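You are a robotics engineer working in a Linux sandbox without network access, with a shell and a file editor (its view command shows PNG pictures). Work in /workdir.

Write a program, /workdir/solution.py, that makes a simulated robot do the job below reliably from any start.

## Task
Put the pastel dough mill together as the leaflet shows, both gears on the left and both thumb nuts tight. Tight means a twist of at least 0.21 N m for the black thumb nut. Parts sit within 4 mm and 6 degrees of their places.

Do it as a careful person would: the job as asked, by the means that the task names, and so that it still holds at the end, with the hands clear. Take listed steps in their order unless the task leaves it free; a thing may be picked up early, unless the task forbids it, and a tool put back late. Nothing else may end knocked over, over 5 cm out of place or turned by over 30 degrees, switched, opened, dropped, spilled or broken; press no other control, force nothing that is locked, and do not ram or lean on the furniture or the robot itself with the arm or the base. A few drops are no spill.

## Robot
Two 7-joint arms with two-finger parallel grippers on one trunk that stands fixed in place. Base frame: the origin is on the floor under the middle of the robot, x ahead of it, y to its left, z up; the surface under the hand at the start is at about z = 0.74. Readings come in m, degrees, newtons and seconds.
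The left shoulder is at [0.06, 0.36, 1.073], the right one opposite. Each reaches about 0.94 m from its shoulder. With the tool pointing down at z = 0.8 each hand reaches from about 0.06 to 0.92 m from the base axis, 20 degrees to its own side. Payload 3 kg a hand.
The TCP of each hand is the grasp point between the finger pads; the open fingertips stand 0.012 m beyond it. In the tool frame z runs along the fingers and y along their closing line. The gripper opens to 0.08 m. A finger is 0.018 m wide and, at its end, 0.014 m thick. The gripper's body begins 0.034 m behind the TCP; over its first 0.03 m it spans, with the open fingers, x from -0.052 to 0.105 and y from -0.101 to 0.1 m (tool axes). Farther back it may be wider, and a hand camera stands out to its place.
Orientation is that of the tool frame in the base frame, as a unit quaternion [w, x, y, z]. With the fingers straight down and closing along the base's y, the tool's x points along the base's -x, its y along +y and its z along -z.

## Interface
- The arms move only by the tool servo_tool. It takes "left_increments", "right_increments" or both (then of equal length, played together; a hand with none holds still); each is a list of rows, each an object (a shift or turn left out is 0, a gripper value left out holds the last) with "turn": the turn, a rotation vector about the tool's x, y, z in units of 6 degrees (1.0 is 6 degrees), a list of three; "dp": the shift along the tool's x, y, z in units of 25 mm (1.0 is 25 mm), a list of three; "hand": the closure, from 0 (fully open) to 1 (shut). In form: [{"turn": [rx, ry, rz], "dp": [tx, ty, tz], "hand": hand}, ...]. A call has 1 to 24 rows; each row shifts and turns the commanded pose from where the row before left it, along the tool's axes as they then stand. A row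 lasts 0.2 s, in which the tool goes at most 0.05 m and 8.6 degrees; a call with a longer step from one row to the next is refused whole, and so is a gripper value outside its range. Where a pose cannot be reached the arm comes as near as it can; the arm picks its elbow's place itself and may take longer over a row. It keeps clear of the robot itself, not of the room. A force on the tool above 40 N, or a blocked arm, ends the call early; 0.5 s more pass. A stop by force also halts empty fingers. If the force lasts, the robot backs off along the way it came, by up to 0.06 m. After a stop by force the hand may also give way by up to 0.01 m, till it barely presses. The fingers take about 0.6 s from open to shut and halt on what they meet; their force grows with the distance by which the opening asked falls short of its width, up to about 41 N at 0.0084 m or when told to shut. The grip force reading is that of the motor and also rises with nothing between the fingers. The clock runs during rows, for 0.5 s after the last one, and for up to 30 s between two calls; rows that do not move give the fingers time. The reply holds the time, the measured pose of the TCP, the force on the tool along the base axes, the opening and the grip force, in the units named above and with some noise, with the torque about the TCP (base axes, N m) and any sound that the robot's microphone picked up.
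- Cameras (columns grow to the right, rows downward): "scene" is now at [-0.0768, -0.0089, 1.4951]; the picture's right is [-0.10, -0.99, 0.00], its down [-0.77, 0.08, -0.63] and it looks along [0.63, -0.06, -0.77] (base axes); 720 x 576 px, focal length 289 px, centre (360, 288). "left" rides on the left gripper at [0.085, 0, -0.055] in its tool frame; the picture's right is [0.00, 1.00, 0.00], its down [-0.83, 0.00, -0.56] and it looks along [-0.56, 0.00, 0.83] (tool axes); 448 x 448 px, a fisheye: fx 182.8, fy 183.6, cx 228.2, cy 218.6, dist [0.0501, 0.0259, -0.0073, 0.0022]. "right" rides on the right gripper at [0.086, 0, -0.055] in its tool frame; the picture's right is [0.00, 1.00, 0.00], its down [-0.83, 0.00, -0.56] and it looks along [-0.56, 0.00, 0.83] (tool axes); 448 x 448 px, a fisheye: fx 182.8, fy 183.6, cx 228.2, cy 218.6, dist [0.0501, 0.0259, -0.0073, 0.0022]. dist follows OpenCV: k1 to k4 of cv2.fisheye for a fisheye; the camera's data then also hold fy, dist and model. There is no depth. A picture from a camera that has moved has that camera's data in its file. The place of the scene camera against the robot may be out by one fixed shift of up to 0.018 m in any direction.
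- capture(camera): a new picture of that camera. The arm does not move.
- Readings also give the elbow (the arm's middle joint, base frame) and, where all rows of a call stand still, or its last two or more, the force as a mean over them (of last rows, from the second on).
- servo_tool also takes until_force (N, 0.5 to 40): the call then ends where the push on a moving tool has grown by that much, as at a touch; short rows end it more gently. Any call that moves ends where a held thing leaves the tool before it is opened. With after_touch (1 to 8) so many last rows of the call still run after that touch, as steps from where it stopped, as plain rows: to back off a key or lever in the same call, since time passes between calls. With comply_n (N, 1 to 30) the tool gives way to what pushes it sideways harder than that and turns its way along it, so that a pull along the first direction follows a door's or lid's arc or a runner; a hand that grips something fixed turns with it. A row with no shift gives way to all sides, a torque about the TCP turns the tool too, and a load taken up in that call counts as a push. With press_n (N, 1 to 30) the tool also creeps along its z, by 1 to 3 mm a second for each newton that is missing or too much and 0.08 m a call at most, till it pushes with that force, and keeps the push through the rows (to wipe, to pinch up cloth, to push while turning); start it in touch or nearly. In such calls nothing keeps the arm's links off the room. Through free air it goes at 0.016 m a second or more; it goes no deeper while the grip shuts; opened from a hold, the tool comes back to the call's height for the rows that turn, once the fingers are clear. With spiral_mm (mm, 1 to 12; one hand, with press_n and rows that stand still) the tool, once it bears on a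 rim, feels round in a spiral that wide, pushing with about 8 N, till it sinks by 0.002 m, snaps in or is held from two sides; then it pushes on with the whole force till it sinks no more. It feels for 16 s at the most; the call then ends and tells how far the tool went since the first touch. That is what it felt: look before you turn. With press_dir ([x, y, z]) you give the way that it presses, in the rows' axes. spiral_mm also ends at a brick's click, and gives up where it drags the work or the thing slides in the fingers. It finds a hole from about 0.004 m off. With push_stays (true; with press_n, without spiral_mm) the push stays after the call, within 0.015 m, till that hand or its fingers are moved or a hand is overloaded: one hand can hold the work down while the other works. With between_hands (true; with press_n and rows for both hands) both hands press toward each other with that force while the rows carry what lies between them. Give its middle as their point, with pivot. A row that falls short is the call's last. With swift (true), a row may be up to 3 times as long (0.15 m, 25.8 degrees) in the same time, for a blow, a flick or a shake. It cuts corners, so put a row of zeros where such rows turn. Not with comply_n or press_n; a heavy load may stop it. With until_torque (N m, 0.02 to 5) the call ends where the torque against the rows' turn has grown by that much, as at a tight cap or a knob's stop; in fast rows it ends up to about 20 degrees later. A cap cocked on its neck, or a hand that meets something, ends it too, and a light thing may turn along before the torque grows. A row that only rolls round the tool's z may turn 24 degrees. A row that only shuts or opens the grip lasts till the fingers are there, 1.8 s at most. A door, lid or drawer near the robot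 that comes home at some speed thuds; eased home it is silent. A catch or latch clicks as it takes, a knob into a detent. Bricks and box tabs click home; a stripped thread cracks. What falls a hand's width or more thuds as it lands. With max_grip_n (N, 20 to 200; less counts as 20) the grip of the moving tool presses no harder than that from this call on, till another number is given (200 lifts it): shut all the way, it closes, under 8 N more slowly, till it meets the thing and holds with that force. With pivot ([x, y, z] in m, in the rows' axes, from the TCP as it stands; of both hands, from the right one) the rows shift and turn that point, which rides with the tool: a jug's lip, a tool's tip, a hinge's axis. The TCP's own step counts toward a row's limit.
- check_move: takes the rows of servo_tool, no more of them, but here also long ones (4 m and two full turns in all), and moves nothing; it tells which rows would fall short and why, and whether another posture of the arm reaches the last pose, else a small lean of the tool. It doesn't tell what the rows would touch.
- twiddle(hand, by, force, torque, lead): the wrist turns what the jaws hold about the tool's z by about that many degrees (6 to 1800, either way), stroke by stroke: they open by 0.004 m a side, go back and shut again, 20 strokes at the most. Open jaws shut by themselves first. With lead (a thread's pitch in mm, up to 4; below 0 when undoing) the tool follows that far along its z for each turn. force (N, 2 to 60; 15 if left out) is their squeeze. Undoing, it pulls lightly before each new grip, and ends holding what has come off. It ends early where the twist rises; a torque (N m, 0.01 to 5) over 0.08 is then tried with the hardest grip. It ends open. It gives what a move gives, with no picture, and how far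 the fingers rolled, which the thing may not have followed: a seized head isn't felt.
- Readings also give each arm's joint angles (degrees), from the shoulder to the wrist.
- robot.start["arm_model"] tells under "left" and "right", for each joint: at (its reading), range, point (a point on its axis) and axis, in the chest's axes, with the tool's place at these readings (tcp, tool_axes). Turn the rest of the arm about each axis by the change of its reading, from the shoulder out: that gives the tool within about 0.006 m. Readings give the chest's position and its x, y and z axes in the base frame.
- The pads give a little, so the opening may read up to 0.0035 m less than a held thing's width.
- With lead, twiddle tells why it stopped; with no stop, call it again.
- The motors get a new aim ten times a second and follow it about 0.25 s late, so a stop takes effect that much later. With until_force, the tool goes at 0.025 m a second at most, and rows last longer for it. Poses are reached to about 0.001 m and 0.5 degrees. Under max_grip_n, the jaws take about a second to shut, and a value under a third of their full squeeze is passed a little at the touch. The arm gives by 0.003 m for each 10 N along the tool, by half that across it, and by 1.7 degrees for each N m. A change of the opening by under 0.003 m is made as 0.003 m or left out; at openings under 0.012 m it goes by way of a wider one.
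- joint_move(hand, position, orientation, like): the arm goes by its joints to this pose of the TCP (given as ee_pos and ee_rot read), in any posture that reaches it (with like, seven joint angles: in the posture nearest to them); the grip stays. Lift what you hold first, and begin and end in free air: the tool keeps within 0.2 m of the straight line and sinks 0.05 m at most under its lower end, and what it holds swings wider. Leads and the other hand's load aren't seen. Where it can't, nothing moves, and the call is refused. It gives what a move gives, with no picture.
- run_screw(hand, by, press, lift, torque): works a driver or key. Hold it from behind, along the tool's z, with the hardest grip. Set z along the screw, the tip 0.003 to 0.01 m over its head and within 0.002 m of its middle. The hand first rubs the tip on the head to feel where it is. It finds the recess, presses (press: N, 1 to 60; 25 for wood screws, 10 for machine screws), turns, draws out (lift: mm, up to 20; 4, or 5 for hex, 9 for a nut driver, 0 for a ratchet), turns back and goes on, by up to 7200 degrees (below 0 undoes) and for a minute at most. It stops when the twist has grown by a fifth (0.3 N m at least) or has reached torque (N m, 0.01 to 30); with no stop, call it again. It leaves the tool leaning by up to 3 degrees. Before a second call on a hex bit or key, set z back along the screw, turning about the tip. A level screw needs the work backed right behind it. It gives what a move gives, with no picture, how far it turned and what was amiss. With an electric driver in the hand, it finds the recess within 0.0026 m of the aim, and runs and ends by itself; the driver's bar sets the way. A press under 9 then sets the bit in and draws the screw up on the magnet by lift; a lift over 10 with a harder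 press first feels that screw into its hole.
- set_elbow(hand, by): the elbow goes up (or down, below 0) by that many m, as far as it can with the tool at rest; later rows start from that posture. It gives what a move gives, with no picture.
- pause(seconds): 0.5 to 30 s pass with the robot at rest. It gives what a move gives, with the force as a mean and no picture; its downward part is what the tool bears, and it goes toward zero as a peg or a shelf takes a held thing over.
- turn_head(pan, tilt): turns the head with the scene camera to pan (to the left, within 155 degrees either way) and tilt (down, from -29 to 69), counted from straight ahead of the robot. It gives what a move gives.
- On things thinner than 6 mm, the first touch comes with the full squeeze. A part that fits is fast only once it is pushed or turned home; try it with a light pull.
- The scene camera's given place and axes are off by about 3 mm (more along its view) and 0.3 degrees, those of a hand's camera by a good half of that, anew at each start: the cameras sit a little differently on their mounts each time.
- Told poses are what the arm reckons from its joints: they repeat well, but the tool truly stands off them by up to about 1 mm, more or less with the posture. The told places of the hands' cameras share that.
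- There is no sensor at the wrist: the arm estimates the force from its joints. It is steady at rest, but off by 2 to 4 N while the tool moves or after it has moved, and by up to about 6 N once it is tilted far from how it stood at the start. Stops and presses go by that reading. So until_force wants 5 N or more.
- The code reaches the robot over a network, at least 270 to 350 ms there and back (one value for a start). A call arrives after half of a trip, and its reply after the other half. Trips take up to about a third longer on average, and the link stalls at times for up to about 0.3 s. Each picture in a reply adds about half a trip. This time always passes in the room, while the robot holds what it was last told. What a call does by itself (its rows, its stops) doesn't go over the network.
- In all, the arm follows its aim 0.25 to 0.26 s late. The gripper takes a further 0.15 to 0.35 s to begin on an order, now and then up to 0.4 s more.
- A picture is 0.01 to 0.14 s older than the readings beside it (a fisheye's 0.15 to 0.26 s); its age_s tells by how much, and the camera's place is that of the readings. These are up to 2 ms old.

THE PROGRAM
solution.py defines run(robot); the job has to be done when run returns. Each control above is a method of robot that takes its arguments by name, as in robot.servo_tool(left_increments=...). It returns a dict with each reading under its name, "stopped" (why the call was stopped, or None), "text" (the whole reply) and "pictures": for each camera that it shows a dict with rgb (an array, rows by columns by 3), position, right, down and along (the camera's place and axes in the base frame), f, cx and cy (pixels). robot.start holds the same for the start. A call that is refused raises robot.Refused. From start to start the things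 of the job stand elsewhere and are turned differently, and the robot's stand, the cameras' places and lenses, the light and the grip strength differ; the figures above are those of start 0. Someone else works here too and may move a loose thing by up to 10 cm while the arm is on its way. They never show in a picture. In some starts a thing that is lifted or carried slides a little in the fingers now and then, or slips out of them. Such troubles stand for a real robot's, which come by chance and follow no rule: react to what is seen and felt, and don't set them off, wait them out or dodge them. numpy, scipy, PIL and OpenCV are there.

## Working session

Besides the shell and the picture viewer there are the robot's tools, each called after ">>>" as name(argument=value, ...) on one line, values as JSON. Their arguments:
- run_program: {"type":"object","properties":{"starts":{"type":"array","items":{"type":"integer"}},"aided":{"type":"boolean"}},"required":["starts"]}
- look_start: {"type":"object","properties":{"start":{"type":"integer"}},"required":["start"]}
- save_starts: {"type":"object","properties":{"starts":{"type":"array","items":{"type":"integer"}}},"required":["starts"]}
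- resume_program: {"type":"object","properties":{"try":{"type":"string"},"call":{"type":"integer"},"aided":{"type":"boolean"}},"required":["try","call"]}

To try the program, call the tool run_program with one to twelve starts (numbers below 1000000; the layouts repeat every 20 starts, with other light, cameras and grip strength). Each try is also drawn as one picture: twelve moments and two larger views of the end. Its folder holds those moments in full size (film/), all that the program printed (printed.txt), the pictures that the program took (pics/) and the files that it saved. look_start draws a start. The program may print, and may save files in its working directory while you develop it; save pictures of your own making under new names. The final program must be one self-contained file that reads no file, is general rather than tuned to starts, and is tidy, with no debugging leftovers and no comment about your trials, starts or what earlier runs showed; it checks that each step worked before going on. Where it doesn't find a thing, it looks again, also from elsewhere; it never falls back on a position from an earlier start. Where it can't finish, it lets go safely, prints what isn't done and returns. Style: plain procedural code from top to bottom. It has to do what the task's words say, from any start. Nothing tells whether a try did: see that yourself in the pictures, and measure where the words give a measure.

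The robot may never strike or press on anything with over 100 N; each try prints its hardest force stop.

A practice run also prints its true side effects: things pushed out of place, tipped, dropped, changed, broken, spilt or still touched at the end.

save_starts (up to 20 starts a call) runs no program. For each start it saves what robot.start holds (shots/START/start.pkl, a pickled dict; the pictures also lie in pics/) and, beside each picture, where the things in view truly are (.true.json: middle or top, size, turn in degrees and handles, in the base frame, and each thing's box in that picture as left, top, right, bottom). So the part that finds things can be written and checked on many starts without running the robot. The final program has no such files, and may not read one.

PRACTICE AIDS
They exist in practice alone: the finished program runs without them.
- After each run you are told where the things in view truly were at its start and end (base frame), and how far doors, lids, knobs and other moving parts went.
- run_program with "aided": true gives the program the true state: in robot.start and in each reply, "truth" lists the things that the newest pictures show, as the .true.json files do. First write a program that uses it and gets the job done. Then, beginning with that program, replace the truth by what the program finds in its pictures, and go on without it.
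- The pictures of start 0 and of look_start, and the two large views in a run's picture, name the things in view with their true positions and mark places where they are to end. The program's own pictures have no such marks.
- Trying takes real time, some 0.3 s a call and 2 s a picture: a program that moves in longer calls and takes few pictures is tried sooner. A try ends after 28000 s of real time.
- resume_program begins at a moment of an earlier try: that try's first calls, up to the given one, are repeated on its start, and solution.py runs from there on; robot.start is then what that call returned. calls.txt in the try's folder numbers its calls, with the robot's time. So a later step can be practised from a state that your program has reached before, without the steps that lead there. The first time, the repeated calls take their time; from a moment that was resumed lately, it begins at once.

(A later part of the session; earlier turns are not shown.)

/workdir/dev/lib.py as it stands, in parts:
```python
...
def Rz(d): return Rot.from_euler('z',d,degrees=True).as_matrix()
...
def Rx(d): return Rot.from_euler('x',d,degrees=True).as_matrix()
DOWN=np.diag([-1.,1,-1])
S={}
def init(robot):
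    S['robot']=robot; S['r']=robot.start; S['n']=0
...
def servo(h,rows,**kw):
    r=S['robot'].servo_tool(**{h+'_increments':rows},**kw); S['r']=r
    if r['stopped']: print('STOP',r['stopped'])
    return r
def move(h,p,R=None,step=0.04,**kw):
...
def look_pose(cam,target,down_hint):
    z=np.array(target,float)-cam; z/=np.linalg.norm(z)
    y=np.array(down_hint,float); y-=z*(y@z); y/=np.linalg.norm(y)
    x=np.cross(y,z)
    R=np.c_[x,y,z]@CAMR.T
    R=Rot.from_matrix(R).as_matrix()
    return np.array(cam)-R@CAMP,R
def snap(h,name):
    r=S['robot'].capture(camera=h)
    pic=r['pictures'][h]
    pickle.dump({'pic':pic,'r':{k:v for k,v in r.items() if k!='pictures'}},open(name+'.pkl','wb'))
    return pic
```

View /workdir/viz/a.png

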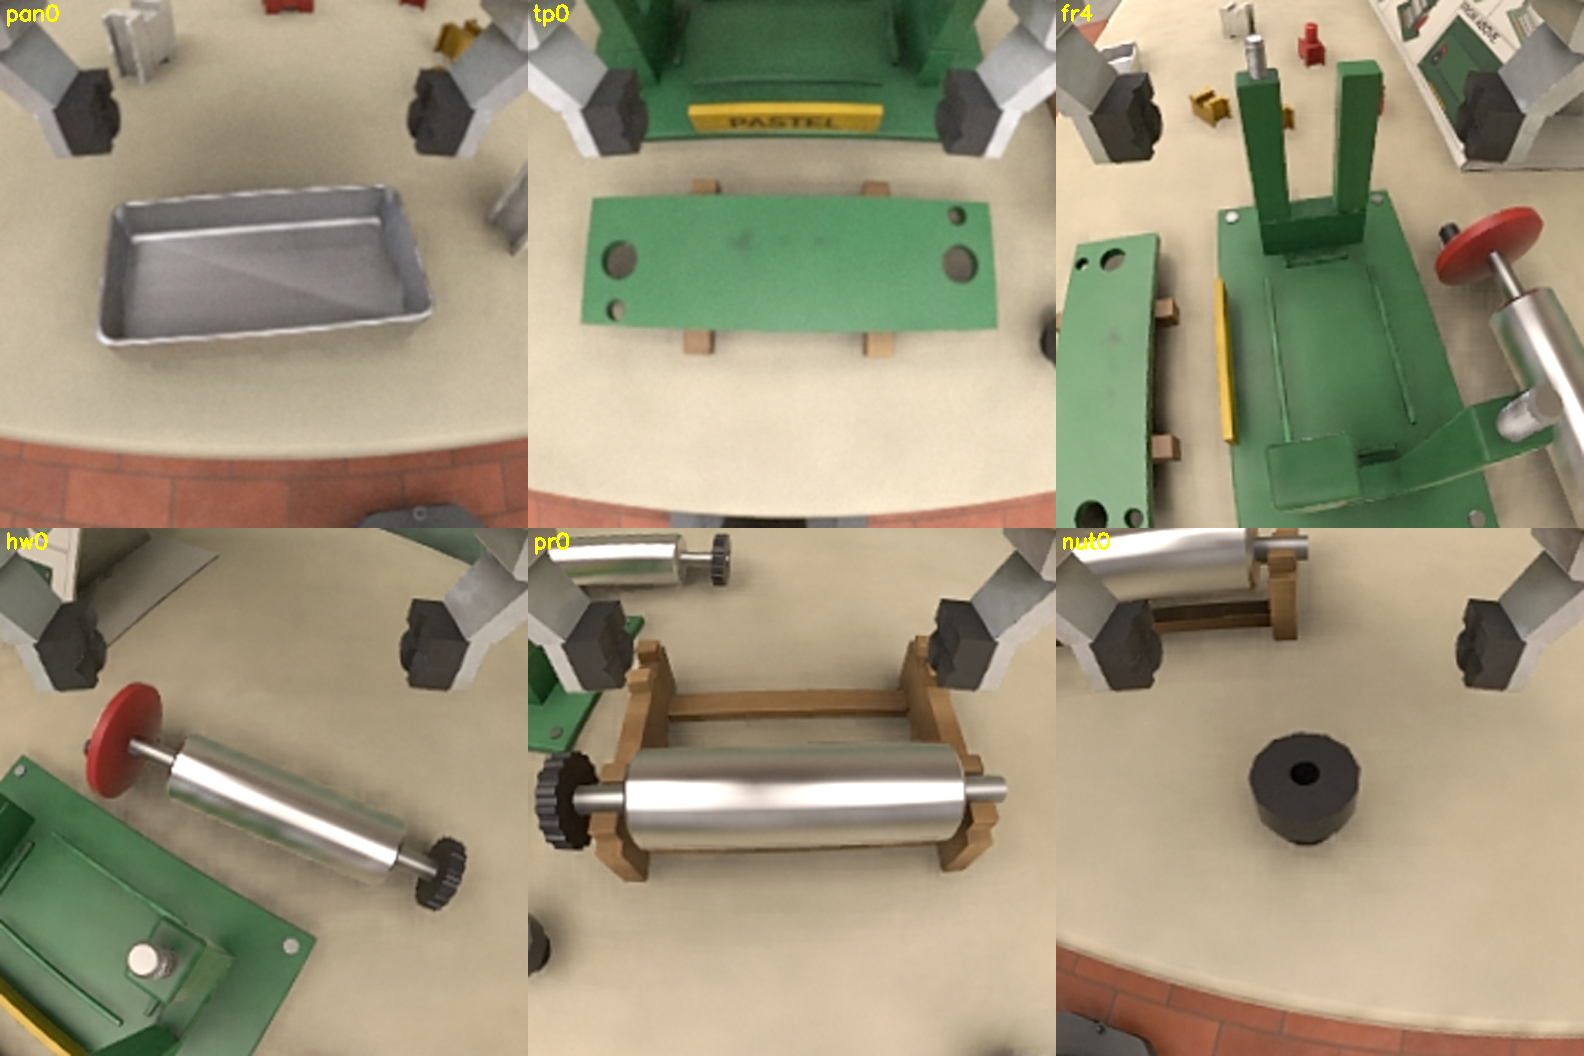

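```bash
cd /workdir; cat > dev/x3.py <<'E'
def run(robot):
    init(robot)
    # right hand poses, left hand looks
    move('right',[0.5,-0.08,1.0],DOWN@Rz(0))
    P=np.array([0.5,-0.08,1.0])
    def view(h,name,tgt,az,el,d):
        dirn=np.array([np.cos(np.radians(az))*np.cos(np.radians(el)),np.sin(np.radians(az))*np.cos(np.radians(el)),-np.sin(np.radians(el))])
        p,R=look_pose(np.array(tgt)-d*dirn,tgt,[np.cos(np.radians(az)),np.sin(np.radians(az)),0.9])
        move(h,p,R)
        robot.pause(seconds=0.5)
        snap(h,name)
    view('left','h0',P+[-0.03,0,0.05],-90,15,0.33)
    for k,a in enumerate([30,60,90,-30,-60,-90]):
        move('right',P,Rz(a)@DOWN); robot.pause(seconds=0.5)
        snap('left','h%d'%(k+1))
    move('right',P,DOWN)
    servo('right',[{'hand':0.75}]*4)
    snap('left','h7'); snap('right','h7r')
    move('right',P,Rz(-90)@DOWN);robot.pause(seconds=0.5)
    snap('left','h8')
    move('right',P+[0,0,0.05],Rx(60)@DOWN);robot.pause(seconds=0.5)
    snap('left','h9')
E
cat dev/lib.py dev/x3.py > solution.py
```

```text
(no output)
```

>>> run_program(starts=[0])

```text
start 0: the program ran to its end; ended at 50 s after 32 calls; force stops 0; side effects: none; picture: runs/005_start0/film.png
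truly, at the start (base frame, m): flour pan middle [0.372, 0.304, 0.751], turned -85.0 degrees; bottom bearing middle [0.49, 0.195, 0.751], turned 35.0 degrees; bottom bearing middle [0.546, 0.167, 0.751], turned 28.0 degrees; hand wheel roller middle [0.667, -0.099, 0.769], turned 97.0 degrees; spacer block middle [0.401, 0.182, 0.761], turned -156.0 degrees; spacer block middle [0.521, 0.374, 0.761], turned -116.0 degrees; plain roller middle [0.471, -0.295, 0.78], turned -78.0 degrees; top bearing middle [0.632, 0.18, 0.761], turned -107.0 degrees; top bearing middle [0.599, 0.286, 0.761], turned 8.0 degrees; top plate middle [0.429, -0.052, 0.758], turned -91.0 degrees; black thumb nut middle [0.391, -0.191, 0.752], turned -162.0 degrees; black thumb nut middle [0.369, -0.409, 0.752], turned -163.0 degrees; leaflet middle [0.797, 0.285, 0.873], turned -94.0 degrees; roller rest middle [0.511, -0.293, 0.761], turned -78.0 degrees; wooden rest middle [0.429, -0.052, 0.747], turned -91.0 degrees
truly, at the end (base frame, m): flour pan middle [0.372, 0.304, 0.751], turned -85.0 degrees; bottom bearing middle [0.49, 0.195, 0.751], turned 35.0 degrees; bottom bearing middle [0.546, 0.167, 0.751], turned 28.0 degrees; hand wheel roller middle [0.667, -0.099, 0.769], turned 97.0 degrees; spacer block middle [0.401, 0.182, 0.761], turned -156.0 degrees; spacer block middle [0.521, 0.374, 0.761], turned -116.0 degrees; plain roller middle [0.471, -0.295, 0.78], turned -78.0 degrees; top bearing middle [0.632, 0.18, 0.761], turned -107.0 degrees; top bearing middle [0.599, 0.286, 0.761], turned 8.0 degrees; top plate middle [0.429, -0.052, 0.758], turned -91.0 degrees; black thumb nut middle [0.391, -0.191, 0.752], turned -162.0 degrees; black thumb nut middle [0.369, -0.409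, 0.752], turned -163.0 degrees; wooden rest middle [0.429, -0.052, 0.747], turned -91.0 degrees; roller rest middle [0.511, -0.293, 0.761], turned -78.0 degrees
move right [ 0.5  -0.08  1.  ] err [-0.1 -0.2  0.4] [ 0.23 -0.11  0.11] t 2.1 F [-0.9, -1.7, -1.0] pics []
move left [0.47   0.1385 1.1493] err [-0.3  0.6  0.3] [-0.05 -0.16  0.1 ] t 5.7 F [0.3, 1.2, -0.2] pics []
move right [ 0.5  -0.08  1.  ] err [ 0.3 -0.1  0. ] [ 0.    0.   -0.27] t 9.1 F [0.8, -1.8, -0.2] pics []
move right [ 0.5  -0.08  1.  ] err [-0.5  0.  -0.1] [-0.06  0.1   0.1 ] t 12.5 F [0.5, -1.6, -0.5] pics []
move right [ 0.5  -0.08  1.  ] err [0.  0.1 0. ] [-0.08  0.08  0.08] t 16.0 F [-1.5, -2.5, 0.8] pics []
move right [ 0.5  -0.08  1.  ] err [-0.2  0.1  0.4] [ 0.05 -0.25  0.13] t 21.7 F [1.1, -0.1, -0.3] pics []
move right [ 0.5  -0.08  1.  ] err [ 0.  -0.1  0. ] [0.02 0.26 0.  ] t 25.2 F [-0.4, -1.4, -0.8] pics []
move right [ 0.5  -0.08  1.  ] err [-0.4 -0.2  0.2] [-0.08  0.24  0.32] t 31.1 F [-0.3, 0.1, 0.3] pics []
move right [ 0.5  -0.08  1.  ] err [ 0.3 -0.1 -0.1] [ 0.23  0.   -0.57] t 36.2 F [-0.2, -2.4, -0.3] pics []
move right [ 0.5  -0.08  1.  ] err [-0.3 -0.6  0.1] [-0.    0.16  0.16] t 43.1 F [-0.4, -2.6, -0.3] pics []
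move right [ 0.5  -0.08  1.05] err [-0.2  0.3  0. ] [-0.1  -0.3  -0.17] t 48.5 F [-0.9, -0.3, -1.5] pics []
```

```bash
cd /workdir; cat > dev/cam.py <<'E'
import numpy as np, cv2, pickle
from scipy.spatial.transform import Rotation as Rot
def quat2R(q): return Rot.from_quat([q[1],q[2],q[3],q[0]]).as_matrix()
def Rz(d): return Rot.from_euler('z',d,degrees=True).as_matrix()
def Ry(d): return Rot.from_euler('y',d,degrees=True).as_matrix()
def Rx(d): return Rot.from_euler('x',d,degrees=True).as_matrix()
def camR(p):
    return Rot.from_matrix(np.c_[p['right'],p['down'],p['along']]).as_matrix()
def proj(p,X):
    X=(np.atleast_2d(X)-p['position'])@camR(p)
    if 'dist' in p:
        r=np.hypot(X[:,0],X[:,1])+1e-12; th=np.arctan2(r,X[:,2]); k=p['dist']; t2=th*th
        d=th*(1+t2*(k[0]+t2*(k[1]+t2*(k[2]+t2*k[3]))))/r
        return np.c_[p['f']*d*X[:,0]+p['cx'],p['fy']*d*X[:,1]+p['cy']]
    return np.c_[p['f']*X[:,0]/X[:,2]+p['cx'],p['f']*X[:,1]/X[:,2]+p['cy']]
def ray(p,uv):
    uv=np.atleast_2d(uv).astype(float)
    x=(uv[:,0]-p['cx'])/p['f']; y=(uv[:,1]-p['cy'])/p.get('fy',p['f'])
    if 'dist' in p:
        d=np.hypot(x,y)+1e-12; th=d.copy(); k=p['dist']
        for _ in range(12):
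            t2=th*th; th=d/(1+t2*(k[0]+t2*(k[1]+t2*(k[2]+t2*k[3]))))
        v=np.c_[np.sin(th)*x/d,np.sin(th)*y/d,np.cos(th)]
    else:
        v=np.c_[x,y,np.ones(len(x))]; v/=np.linalg.norm(v,axis=1)[:,None]
    return v@camR(p).T
def load(d,n): return pickle.load(open(f'{d}/{n}.pkl','rb'))
def ortho(p,o,ex,ey,xr,yr,ppm=4,grid=10,gam=True):
    """resample picture onto the plane o+x*ex+y*ey (mm); y drawn upward"""
    xs=np.arange(xr[0],xr[1],1/ppm); ys=np.arange(yr[1],yr[0],-1/ppm)
    X,Y=np.meshgrid(xs,ys)
    P=np.array(o)+X.reshape(-1,1)*np.array(ex)/1000+Y.reshape(-1,1)*np.array(ey)/1000
    uv=proj(p,P).astype(np.float32).reshape(len(ys),len(xs),2)
    im=cv2.remap(np.ascontiguousarray(p['rgb'][:,:,::-1]),uv[...,0],uv[...,1],cv2.INTER_CUBIC)
    if gam: im=np.clip(255*(im/220.)**0.75,0,255).astype(np.uint8)
    ov=im.copy()
    for x in range(int(np.ceil(xr[0]/grid))*grid,int(xr[1]),grid):
        u=int(round((x-xr[0])*ppm)); cv2.line(ov,(u,0),(u,len(ys)),(255,0,0) if x else (0,0,255),1)
    for y in range(int(np.ceil(yr[0]/grid))*grid,int(yr[1]),grid):
        v=int(round((yr[1]-y)*ppm)); cv2.line(ov,(0,v),(len(xs),v),(255,0,0) if y else (0,0,255),1)
    im=cv2.addWeighted(im,0.7,ov,0.3,0)
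    for x in range(int(np.ceil(xr[0]/grid))*grid,int(xr[1]),grid):
        cv2.putText(im,str(x),(int((x-xr[0])*ppm)-8,12),0,0.35,(0,255,255),1)
    for y in range(int(np.ceil(yr[0]/grid))*grid,int(yr[1]),grid):
        cv2.putText(im,str(y),(0,int((yr[1]-y)*ppm)+4),0,0.35,(0,255,255),1)
    return im
E
cat > dev/t.py <<'E'
import sys; sys.path.insert(0,'dev')
from cam import *
d='runs/005_start0'
ims=[]
for n,ax in [('h0',0),('h7',0),('h8',1),('h3',1)]:
    L=load(d,n); R=quat2R(L['r']['right_ee_rot']); P=L['r']['right_ee_pos']
    ims.append(ortho(L['pic'],P,R[:,ax],-R[:,2],(-120,120),(-25,190),3))
cv2.imwrite('viz/a.png',np.vstack([np.hstack(ims[:2]),np.hstack(ims[2:])]))
E
python3 dev/t.py
```

```text
Traceback (most recent call last):
  File "/workdir/dev/t.py", line 6, in <module>
    L=load(d,n); R=quat2R(L['r']['right_ee_rot']); P=L['r']['right_ee_pos']
                          ~~~~~~^^^^^^^^^^^^^^^^
KeyError: 'right_ee_rot'
```

View /workdir/viz/a.png

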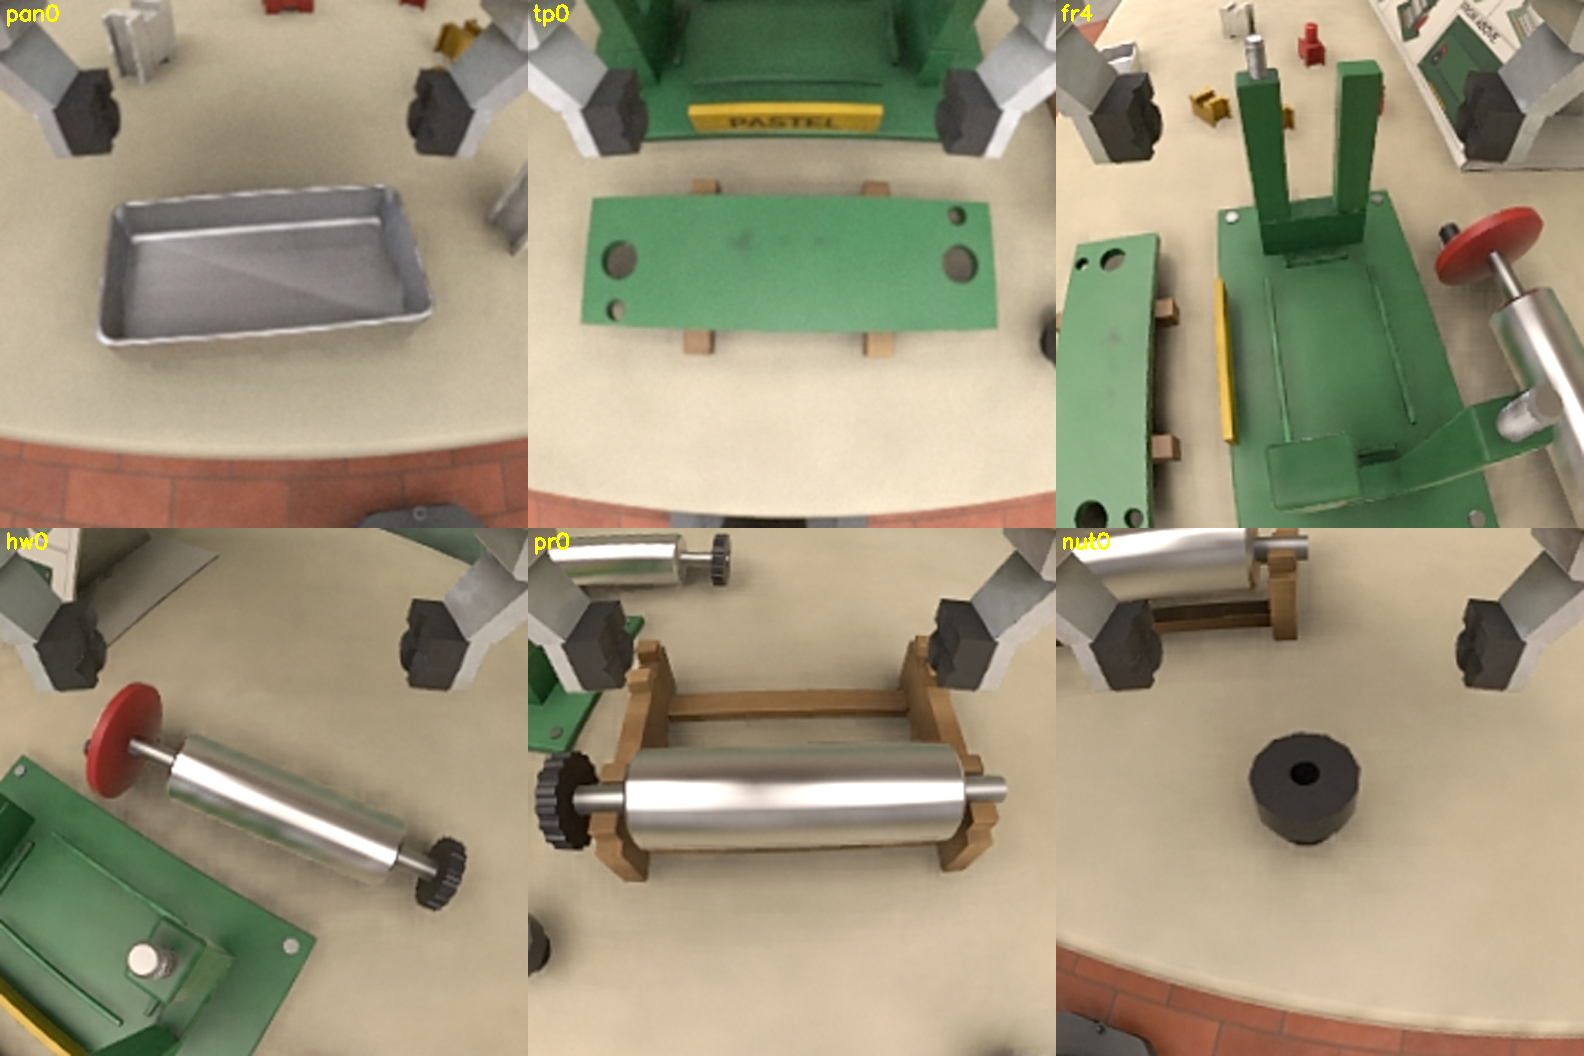

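```bash
cd /workdir; python3 -c "
import pickle
for n in ['runs/005_start0/h0','runs/005_start0/h3','runs/004_start0/fr0','runs/003_start0/leaf0']:
    d=pickle.load(open(n+'.pkl','rb'));print(list(d['r'].keys())); print(d['r']['text'][:300]); print({k:v for k,v in d['pic'].items() if k!='rgb'})
"; cat runs/005_start0/calls.txt | head -12
```

```text
['stopped', 'text', 'taken']
taken
{'position': array([0.4698, 0.2392, 1.1354]), 'right': array([ 1.0e+00, -2.0e-04,  1.7e-03]), 'down': array([-0.0016, -0.2574,  0.9663]), 'along': array([ 2.000e-04, -9.663e-01, -2.574e-01]), 'f': 182.8, 'cx': 228.2, 'cy': 218.6, 'fy': 183.6, 'dist': array([ 0.0501,  0.0259, -0.0073,  0.0022]), 'model': 'fisheye', 'age_s': 0.185}
['stopped', 'text', 'taken']
taken
{'position': array([0.4698, 0.2393, 1.1354]), 'right': array([ 1.0e+00, -2.0e-04,  1.7e-03]), 'down': array([-0.0016, -0.2573,  0.9663]), 'along': array([ 2.000e-04, -9.663e-01, -2.573e-01]), 'f': 182.8, 'cx': 228.2, 'cy': 218.6, 'fy': 183.6, 'dist': array([ 0.0501,  0.0259, -0.0073,  0.0022]), 'model': 'fisheye', 'age_s': 0.159}
['stopped', 'text', 'taken', 'truth']
taken
{'position': array([0.531 , 0.0771, 0.9548]), 'right': array([ 0.9844,  0.1761, -0.0011]), 'down': array([ 0.1452, -0.8079,  0.5711]), 'along': array([ 0.0997, -0.5623, -0.821 ]), 'f': 182.8, 'cx': 228.2, 'cy': 218.6, 'fy': 183.6, 'dist': array([ 0.0501,  0.0259, -0.0073,  0.0022]), 'model': 'fisheye', 'age_s': 0.158}
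['stopped', 'text', 'taken', 'truth']
taken
{'position': array([0.5199, 0.2987, 0.9999]), 'right': array([0.0554, 0.9984, 0.0029]), 'down': array([ 0.446 , -0.0275,  0.8946]), 'along': array([ 0.8933, -0.0483, -0.4468]), 'f': 182.8, 'cx': 228.2, 'cy': 218.6, 'fy': 183.6, 'dist': array([ 0.0501,  0.0259, -0.0073,  0.0022]), 'model': 'fisheye', 'age_s': 0.182}
1 2.1 s servo_tool
2 5.7 s servo_tool
3 7.0 s pause
4 7.3 s capture
5 9.1 s servo_tool
6 10.4 s pause
7 10.7 s capture
8 12.5 s servo_tool
9 13.8 s pause
10 14.1 s capture
11 16.0 s servo_tool
12 17.3 s pause
```

```bash
cd /workdir; python3 - <<'E'
s=open('dev/lib.py').read()
s=s.replace("""'r':{k:v for k,v in r.items() if k!='pictures'}}""","""'r':{k:v for k,v in {**S['r'],**r}.items() if k!='pictures'}}""")
s+='''
def pause(t=0.5):
    S['r']=S['robot'].pause(seconds=t); return S['r']
'''
open('dev/lib.py','w').write(s)
E
cat > dev/t.py <<'E'
import sys; sys.path.insert(0,'dev')
from cam import *
d='runs/005_start0'
ims=[]
DOWN=np.diag([-1.,1,-1])
for n,ax,a in [('h0',0,0),('h7',0,0),('h8',1,-90),('h3',1,90)]:
    L=load(d,n); R=Rz(a)@DOWN; P=np.array([0.5,-0.08,1.0])
    ims.append(ortho(L['pic'],P,R[:,ax],-R[:,2],(-120,120),(-25,190),3))
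cv2.imwrite('viz/a.png',np.vstack([np.hstack(ims[:2]),np.hstack(ims[2:])]))
E
python3 dev/t.py
```

```text
(no output)
```

View /workdir/viz/a.png

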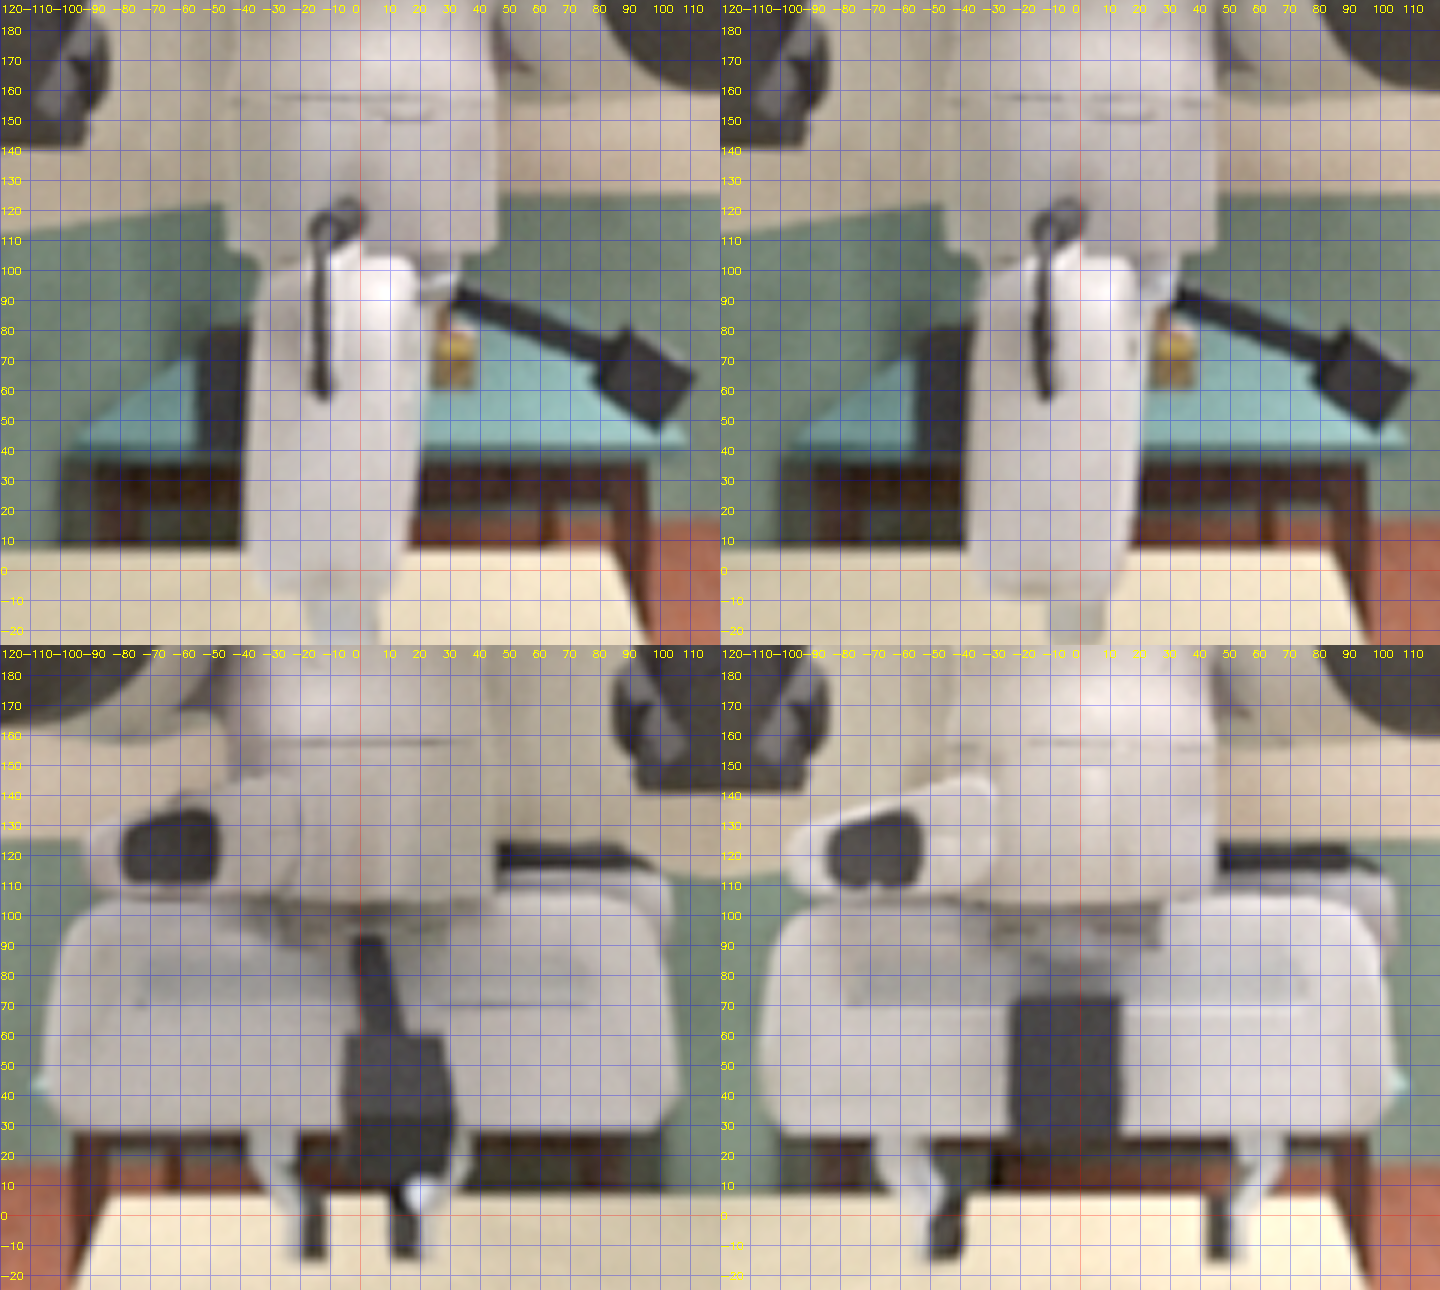

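```bash
cd /workdir; cat > dev/t.py <<'E'
import sys; sys.path.insert(0,'dev')
from cam import *
d='runs/004_start0'
def tri(obs):
    A=np.zeros((3,3));b=np.zeros(3);rs=[]
    for n,uv in obs:
        p=load(d,n)['pic']; r=ray(p,uv)[0]; M=np.eye(3)-np.outer(r,r); A+=M;b+=M@p['position']
    X=np.linalg.solve(A,b)
    return X,[np.round(proj(load(d,n)['pic'],X)[0]-uv,1) for n,uv in obs]
def c(x,y,k,sc=2.6,crop=135,nc=2):
    W=2*crop*sc; x-=W*(k%nc); y-=W*(k//nc)
    return np.array([228+crop-1-((x+.5)/sc-.5),218+crop-1-((y+.5)/sc-.5)])
print('stud L',tri([('fr0',c(373,335,0)),('fr1',c(1107,193,1)),('fr3',c(869,1074,3))]))
print('stud R',tri([('fr0',c(322,39,0)),('fr1',c(1263,60,1)),('fr3',c(1342,938,3))]))
print('screw FL',tri([('fr0',c(417,600,0)),('fr1',c(1075,553,1)),('fr2',c(170,1192,2)),('fr3',c(908,1132,3))]))
print('screw FR',tri([('fr0',c(451,245,0)),('fr1',c(1322,317,1)),('fr2',c(608,1183,2)),('fr3',c(1263,1130,3))]))
print('screw BL',tri([('fr0',c(182,551,0)),('fr1',c(938,394,1))]))
print('corner FL',tri([('fr0',c(438,626,0)),('fr1',c(1073,587,1)),('fr2',c(150,1213,2)),('fr3',c(893,1147,3))]))
print('corner BL',tri([('fr0',c(159,567,0)),('fr1',c(914,397,1))]))
print('post BL top',tri([('fr0',c(183,352,0)),('fr1',c(1001,180,1)),('fr3',c(896,939,3))]))
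print('post FR top',tri([('fr0',c(424,82,0)),('fr2',c(664,965,2)),('fr3',c(1325,1076,3))]))
E
python3 dev/t.py
```

```text
stud L (array([0.53569267, 0.02457946, 0.88334748]), [array([-0. , -0.1]), array([-0.5, -0.1]), array([0.2, 0.3])])
stud R (array([ 0.57904465, -0.12579948,  0.88351501]), [array([0.3, 0.2]), array([ 0. , -0.1]), array([-0. , -0.4])])
screw FL (array([0.50633654, 0.05399976, 0.74831936]), [array([0.1, 0.8]), array([ 0.3, -0.2]), array([ 0.3, -0.4]), array([0.1, 0.2])])
screw FR (array([ 0.50594406, -0.15644765,  0.74708879]), [array([0.4, 0.2]), array([-0.1,  0.3]), array([-0.1, -0.8]), array([0.4, 0.2])])
screw BL (array([0.608306  , 0.05425901, 0.74913207]), [array([-0.2,  0.3]), array([ 0.3, -0.1])])
corner FL (array([0.49644417, 0.06357458, 0.74626291]), [array([0.5, 0.8]), array([ 0.2, -0.3]), array([ 0.6, -0.1]), array([-0.2, -0.2])])
corner BL (array([0.61899142, 0.06360349, 0.74307326]), [array([-0.1,  0.1]), array([ 0.2, -0. ])])
post BL top (array([0.58118768, 0.02370456, 0.86595239]), [array([1.7, 1.2]), array([ 0. , -0.6]), array([-0. , -1.1])])
post FR top (array([ 0.5343634 , -0.12582794,  0.86707029]), [array([ 0.2, -0.1]), array([0.1, 0.1]), array([-0.2, -0.4])])
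```

```bash
cd /workdir; cat > dev/fit.py <<'E'
import sys; sys.path.insert(0,'dev')
from cam import *
from scipy.ndimage import map_coordinates
# primitives (mm): ('b',lo,hi) or ('c',axis,centre3(lo end),length,r) ; ('h',...) hole rims only
def B(x0,x1,y0,y1,z0,z1): return ('b',np.minimum([x0,y0,z0],[x1,y1,z1])*1.0,np.maximum([x0,y0,z0],[x1,y1,z1])*1.0)
def C(ax,c,lo,hi,r,kind='c'):
    a=np.zeros(3); o=[i for i in range(3) if i!=ax]; a[o]=c; a[ax]=min(lo,hi); return (kind,ax,a,abs(hi-lo),r)
def inside(M,P):
    out=np.zeros(len(P),bool)
    for m in M:
        if m[0]=='b': out|=np.all((P>m[1])&(P<m[2]),1)
        elif m[0]=='c':
            d=P-m[2]; t=d[:,m[1]]; out|=(t>0)&(t<m[3])&((d*d).sum(1)-t*t<m[4]**2)
    return out
def blocked(M,P,D,eps=0.08):
    out=np.zeros(len(P),bool); D=np.where(np.abs(D)<1e-9,1e-9,D)
    for m in M:
        if m[0]=='b':
            a=(m[1]+eps-P)/D; b=(m[2]-eps-P)/D
            t0=np.minimum(a,b).max(1); t1=np.maximum(a,b).min(1)
        elif m[0]=='c':
            ax=m[1]; o=[i for i in range(3) if i!=ax]; q=P-m[2]
            a=(eps-q[:,ax])/D[:,ax]; b=(m[3]-eps-q[:,ax])/D[:,ax]
            A=(D[:,o]**2).sum(1); Bq=(q[:,o]*D[:,o]).sum(1); Cq=(q[:,o]**2).sum(1)-(m[4]-eps)**2
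            dis=Bq*Bq-A*Cq; s=np.sqrt(np.maximum(dis,0))
            t0=np.maximum(np.minimum(a,b),(-Bq-s)/A); t1=np.minimum(np.maximum(a,b),(-Bq+s)/A)
        else: continue
        out|=(t1>np.maximum(t0,0))&(t0<1)
    return out
def samples(M,eye,counts=None,step=1.5):
    P=[];T=[];K=[];cn=[];k=0
    def num(L):
        n=counts[len(cn)] if counts else max(1,int(L/step)); cn.append(n); return n
    for m in M:
        if m[0]=='b':
            for ax in range(3):
                o=[i for i in range(3) if i!=ax]; n=num(m[2][ax]-m[1][ax]-1); f=(np.arange(n)+1)/(n+1)
                for i in (1,2):
                    for j in (1,2):
                        p=np.zeros((n,3)); p[:,ax]=m[1][ax]*(1-f)+m[2][ax]*f; p[:,o[0]]=m[i][o[0]]; p[:,o[1]]=m[j][o[1]]
                        P.append(p); T.append(np.tile(np.eye(3)[ax],(n,1))); K.append(np.full(n,0))
        else:
            ax=m[1]; o=[i for i in range(3) if i!=ax]; e=np.eye(3); n=num(6.28*m[4]); a=np.arange(n)*2*np.pi/n
            rad=np.outer(np.cos(a),e[o[0]])+np.outer(np.sin(a),e[o[1]])
            for t in ((0,m[3]) if m[0]=='c' else (m[3],)):
                P.append(m[2]+t*e[ax]+m[4]*rad); T.append(np.cross(e[ax],rad)); K.append(np.full(n,1 if m[0]=='c' else 2))
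            if m[0]=='c':
                q=(eye-m[2])[o]; dist=np.linalg.norm(q); n=num(m[3]-1); f=(np.arange(n)+1)/(n+1)
                for s in (-1,1):
                    a=np.arctan2(q[1],q[0])+s*np.arccos(min(1,m[4]/dist))
                    P.append(m[2]+np.outer(f*m[3],e[ax])+m[4]*(np.cos(a)*e[o[0]]+np.sin(a)*e[o[1]])); T.append(np.tile(e[ax],(n,1))); K.append(np.full(n,2))
    return np.vstack(P),np.vstack(T),np.concatenate(K),cn
def visible(M,P,T,K,eye):
    a=np.roll(T,1,1); b=np.roll(T,2,1)
    cnt=sum(inside(M,P+0.15*(i*a+j*b)).astype(int) for i in(-1,1) for j in(-1,1))
    ok=(K>0)|(cnt%2==1)
    ok[ok]=~blocked(M,P[ok],eye-P[ok])
    return ok
def feat(pic):
    im=pic['rgb'].astype(np.float32)
    im=cv2.GaussianBlur(im,(0,0),0.5)
    return im
def edge_search(F,uv,n,rng):
    s=np.arange(-rng-0.5,rng+0.51,0.25); t=np.c_[-n[:,1],n[:,0]]
    prof=0
    for o in (-0.8,0,0.8):
        X=(uv+o*t)[:,None,:]+s[None,:,None]*n[:,None,:]
        prof=prof+cv2.remap(F,X[...,0].astype(np.float32),X[...,1].astype(np.float32),cv2.INTER_CUBIC)/3
    g=np.linalg.norm(prof[:,4:]-prof[:,:-4],axis=2); s=s[2:-2]
    pk=np.zeros_like(g,bool); pk[:,1:-1]=(g[:,1:-1]>=g[:,:-2])&(g[:,1:-1]>g[:,2:])
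    sc=np.where(pk,g*np.exp(-0.5*(s/(0.6*rng))**2),0); i=np.clip(sc.argmax(1),1,len(s)-2); r=np.arange(len(g))
    den=g[r,i-1]-2*g[r,i]+g[r,i+1]
    d=s[i]+0.25*np.clip(0.5*(g[r,i-1]-g[r,i+1])/np.minimum(den,-1e-6),-1,1)
    return d,np.where(sc.max(1)>0,g[r,i],0)
def adj(pic,c):
    q=dict(pic); R=camR(pic); q['position']=pic['position']+R@c[:3]/1000; R=R@Rot.from_rotvec(np.radians(c[3:6])).as_matrix()
    q['right'],q['down'],q['along']=R.T; return q
def fit(build,par,free,views,sig={},rngs=(4,3,3,2,2,1.5,1.5,1.5),step=1.5,gmin=5):
    """build(par,i)->(M,R,t[m],pic) for view i"""
    par=dict(par); p0=dict(par); Fs=[feat(v) for v in views]
    for rng in rngs:
        J=[];r=[];W=[];info=[]
        for i,F in enumerate(Fs):
            M,R,t,pic=build(par,i); eye=(pic['position']-t)@R*1000
            P,T,K,cn=samples(M,eye,None,step); ok=visible(M,P,T,K,eye)
            uv=proj(pic,P[ok]@R.T/1000+t); tt=proj(pic,(P[ok]+0.1*T[ok])@R.T/1000+t)-uv; tt/=np.linalg.norm(tt,axis=1)[:,None]+1e-12
            n=np.c_[-tt[:,1],tt[:,0]]
            d,g=edge_search(F,uv,n,rng)
            w=np.clip((g-gmin)/12,0,1)/(1+(d/(0.3*rng))**2)*(np.hypot(uv[:,0]-228,uv[:,1]-218)<200)
            if 'mask' in pic: w*=pic['mask'][np.clip(uv[:,1].astype(int),0,447),np.clip(uv[:,0].astype(int),0,447)]
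            Ji=np.zeros((len(uv),len(free)))
            for k,f in enumerate(free):
                q=dict(par); q[f]+=0.02
                M2,R2,t2,pic2=build(q,i)
                P2=samples(M2,eye,cn,step)[0]
                Ji[:,k]=((proj(pic2,P2[ok]@R2.T/1000+t2)-uv)*n).sum(1)/0.02
            J.append(Ji);r.append(d);W.append(w); info.append((uv,n,d,w))
        J=np.vstack(J);r=np.concatenate(r);W=np.concatenate(W)/0.7**2
        pw=np.array([1/sig.get(f,5.)**2 for f in free])
        H=J.T@(J*W[:,None])+np.diag(pw)
        dx=np.linalg.solve(H,J.T@(W*r)+pw*np.array([p0[f]-par[f] for f in free]))
        for f,x in zip(free,dx): par[f]+=x
    sd=np.sqrt(np.diag(np.linalg.inv(H)))
    print('rms',np.sqrt((W*r*r).sum()/W.sum()),' '.join(f'{f}={par[f]:.2f}({s:.2f})' for f,s in zip(free,sd)))
    return par,info
def draw(views,info,out,size=520,nc=3):
    ims=[]
    for v,(uv,n,d,w) in zip(views,info):
        c=(uv.min(0)+uv.max(0))/2; h=(uv.max(0)-uv.min(0)).max()/2+6; s=size/2/h
        A=np.array([[-s,0,size/2+s*c[0]],[0,-s,size/2+s*c[1]]])
        im=cv2.warpAffine(np.ascontiguousarray(v['rgb'][:,:,::-1]),A,(size,size),flags=cv2.INTER_CUBIC)
        im=np.clip(255*(im/220.)**0.7,0,255).astype(np.uint8)
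        for p,ww in zip(uv@A[:,:2].T+A[:,2],w):
            cv2.circle(im,(int(p[0]*16),int(p[1]*16)),16,(255,0,0) if ww>0.2 else (255,0,255),-1,cv2.LINE_AA,4)
        ims.append(im)
    while len(ims)%nc: ims.append(ims[0]*0)
    cv2.imwrite(out,np.vstack([np.hstack(ims[i:i+nc]) for i in range(0,len(ims),nc)]))
E
cat > dev/t.py <<'E'
import sys; sys.path.insert(0,'dev')
from fit import *
d='runs/004_start0'
names=['fr0','fr1','fr2','fr3','fr4','tp0']
views=[load(d,n)['pic'] for n in names]
def frame(p):
    M=[B(-p['bx'],p['bx'],-p['by'],p['by'],0,p['bz'])]
    for s in(-1,1):
        for t in(-1,1): M.append(B(t*p['v0'],t*p['v1'],s*p['u0'],s*p['u1'],p['bz'],p['top']))
        M.append(B(-p['v0'],p['v0'],s*p['u0'],s*p['u1'],p['bz'],p['sill']))
        M.append(C(2,[-s*p['sv'],s*p['su']],p['top'],p['st'],p['sr']))
        for t in(-1,1): M.append(C(2,[t*p['cx'],s*p['cy']],p['bz'],p['bz']+1,p['cr']))
        M.append(B(s*p['rx'],s*(p['rx']+p['rw']),-p['rl'],p['rl'],p['bz'],p['rz']))
        M.append(B(-p['rl2'],p['rl2'],s*p['ry'],s*(p['ry']+p['rw']),p['bz'],p['rz']))
    M.append(B(p['n0'],p['n1'],-p['ny'],p['ny'],p['bz'],p['nz']))
    return M
par=dict(x=557.3,y=-50.7,yaw=0,bx=61,by=115,bz=6,v0=13.5,v1=29.5,u0=68,u1=82,top=126,sill=30,sv=21.7,su=75,st=143.5,sr=4,cx=51,cy=105,cr=4,rx=29,rw=2,rl=44,rz=9,rl2=18,ry=56,n0=-61,n1=-58,ny=45,nz=22)
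for h in 'LR':
    for k in range(6): par[h+str(k)]=0
def build(p,i):
    h='R' if i==4 else 'L'
    return frame(p),Rz(p['yaw']),np.array([p['x'],p['y'],740])/1000,adj(views[i],np.array([p[h+str(k)] for k in range(6)]))
sig={h+str(k):(1.5 if k<3 else 0.2) for h in 'LR' for k in range(6)}
par,info=fit(build,par,list(par),views,sig,step=3)
draw(views,info,'viz/a.png')
E
time python3 dev/t.py
```

```text
rms 0.334500410193761 x=557.87(0.06) y=-50.15(0.07) yaw=-0.06(0.05) bx=61.70(0.05) by=114.53(0.09) bz=5.34(0.15) v0=13.46(0.05) v1=31.36(0.05) u0=68.16(0.07) u1=80.82(0.08) top=126.05(0.15) sill=37.71(0.27) sv=21.57(0.09) su=74.21(0.14) st=143.28(0.21) sr=3.36(0.07) cx=51.19(0.14) cy=104.42(0.16) cr=3.51(0.10) rx=29.04(0.08) rw=1.76(0.09) rl=42.83(0.63) rz=6.87(0.17) rl2=19.14(0.33) ry=56.31(0.13) n0=-58.20(0.10) n1=-57.38(0.09) ny=45.42(0.25) nz=17.59(0.26) L0=-0.51(0.14) L1=-0.14(0.16) L2=2.81(0.12) L3=-0.02(0.04) L4=0.28(0.03) L5=-0.03(0.04) R0=-2.10(0.21) R1=0.84(0.29) R2=5.29(0.17) R3=-0.42(0.07) R4=0.03(0.06) R5=0.01(0.05)
real	0m7.045s
user	0m7.824s
sys	0m0.103s
```

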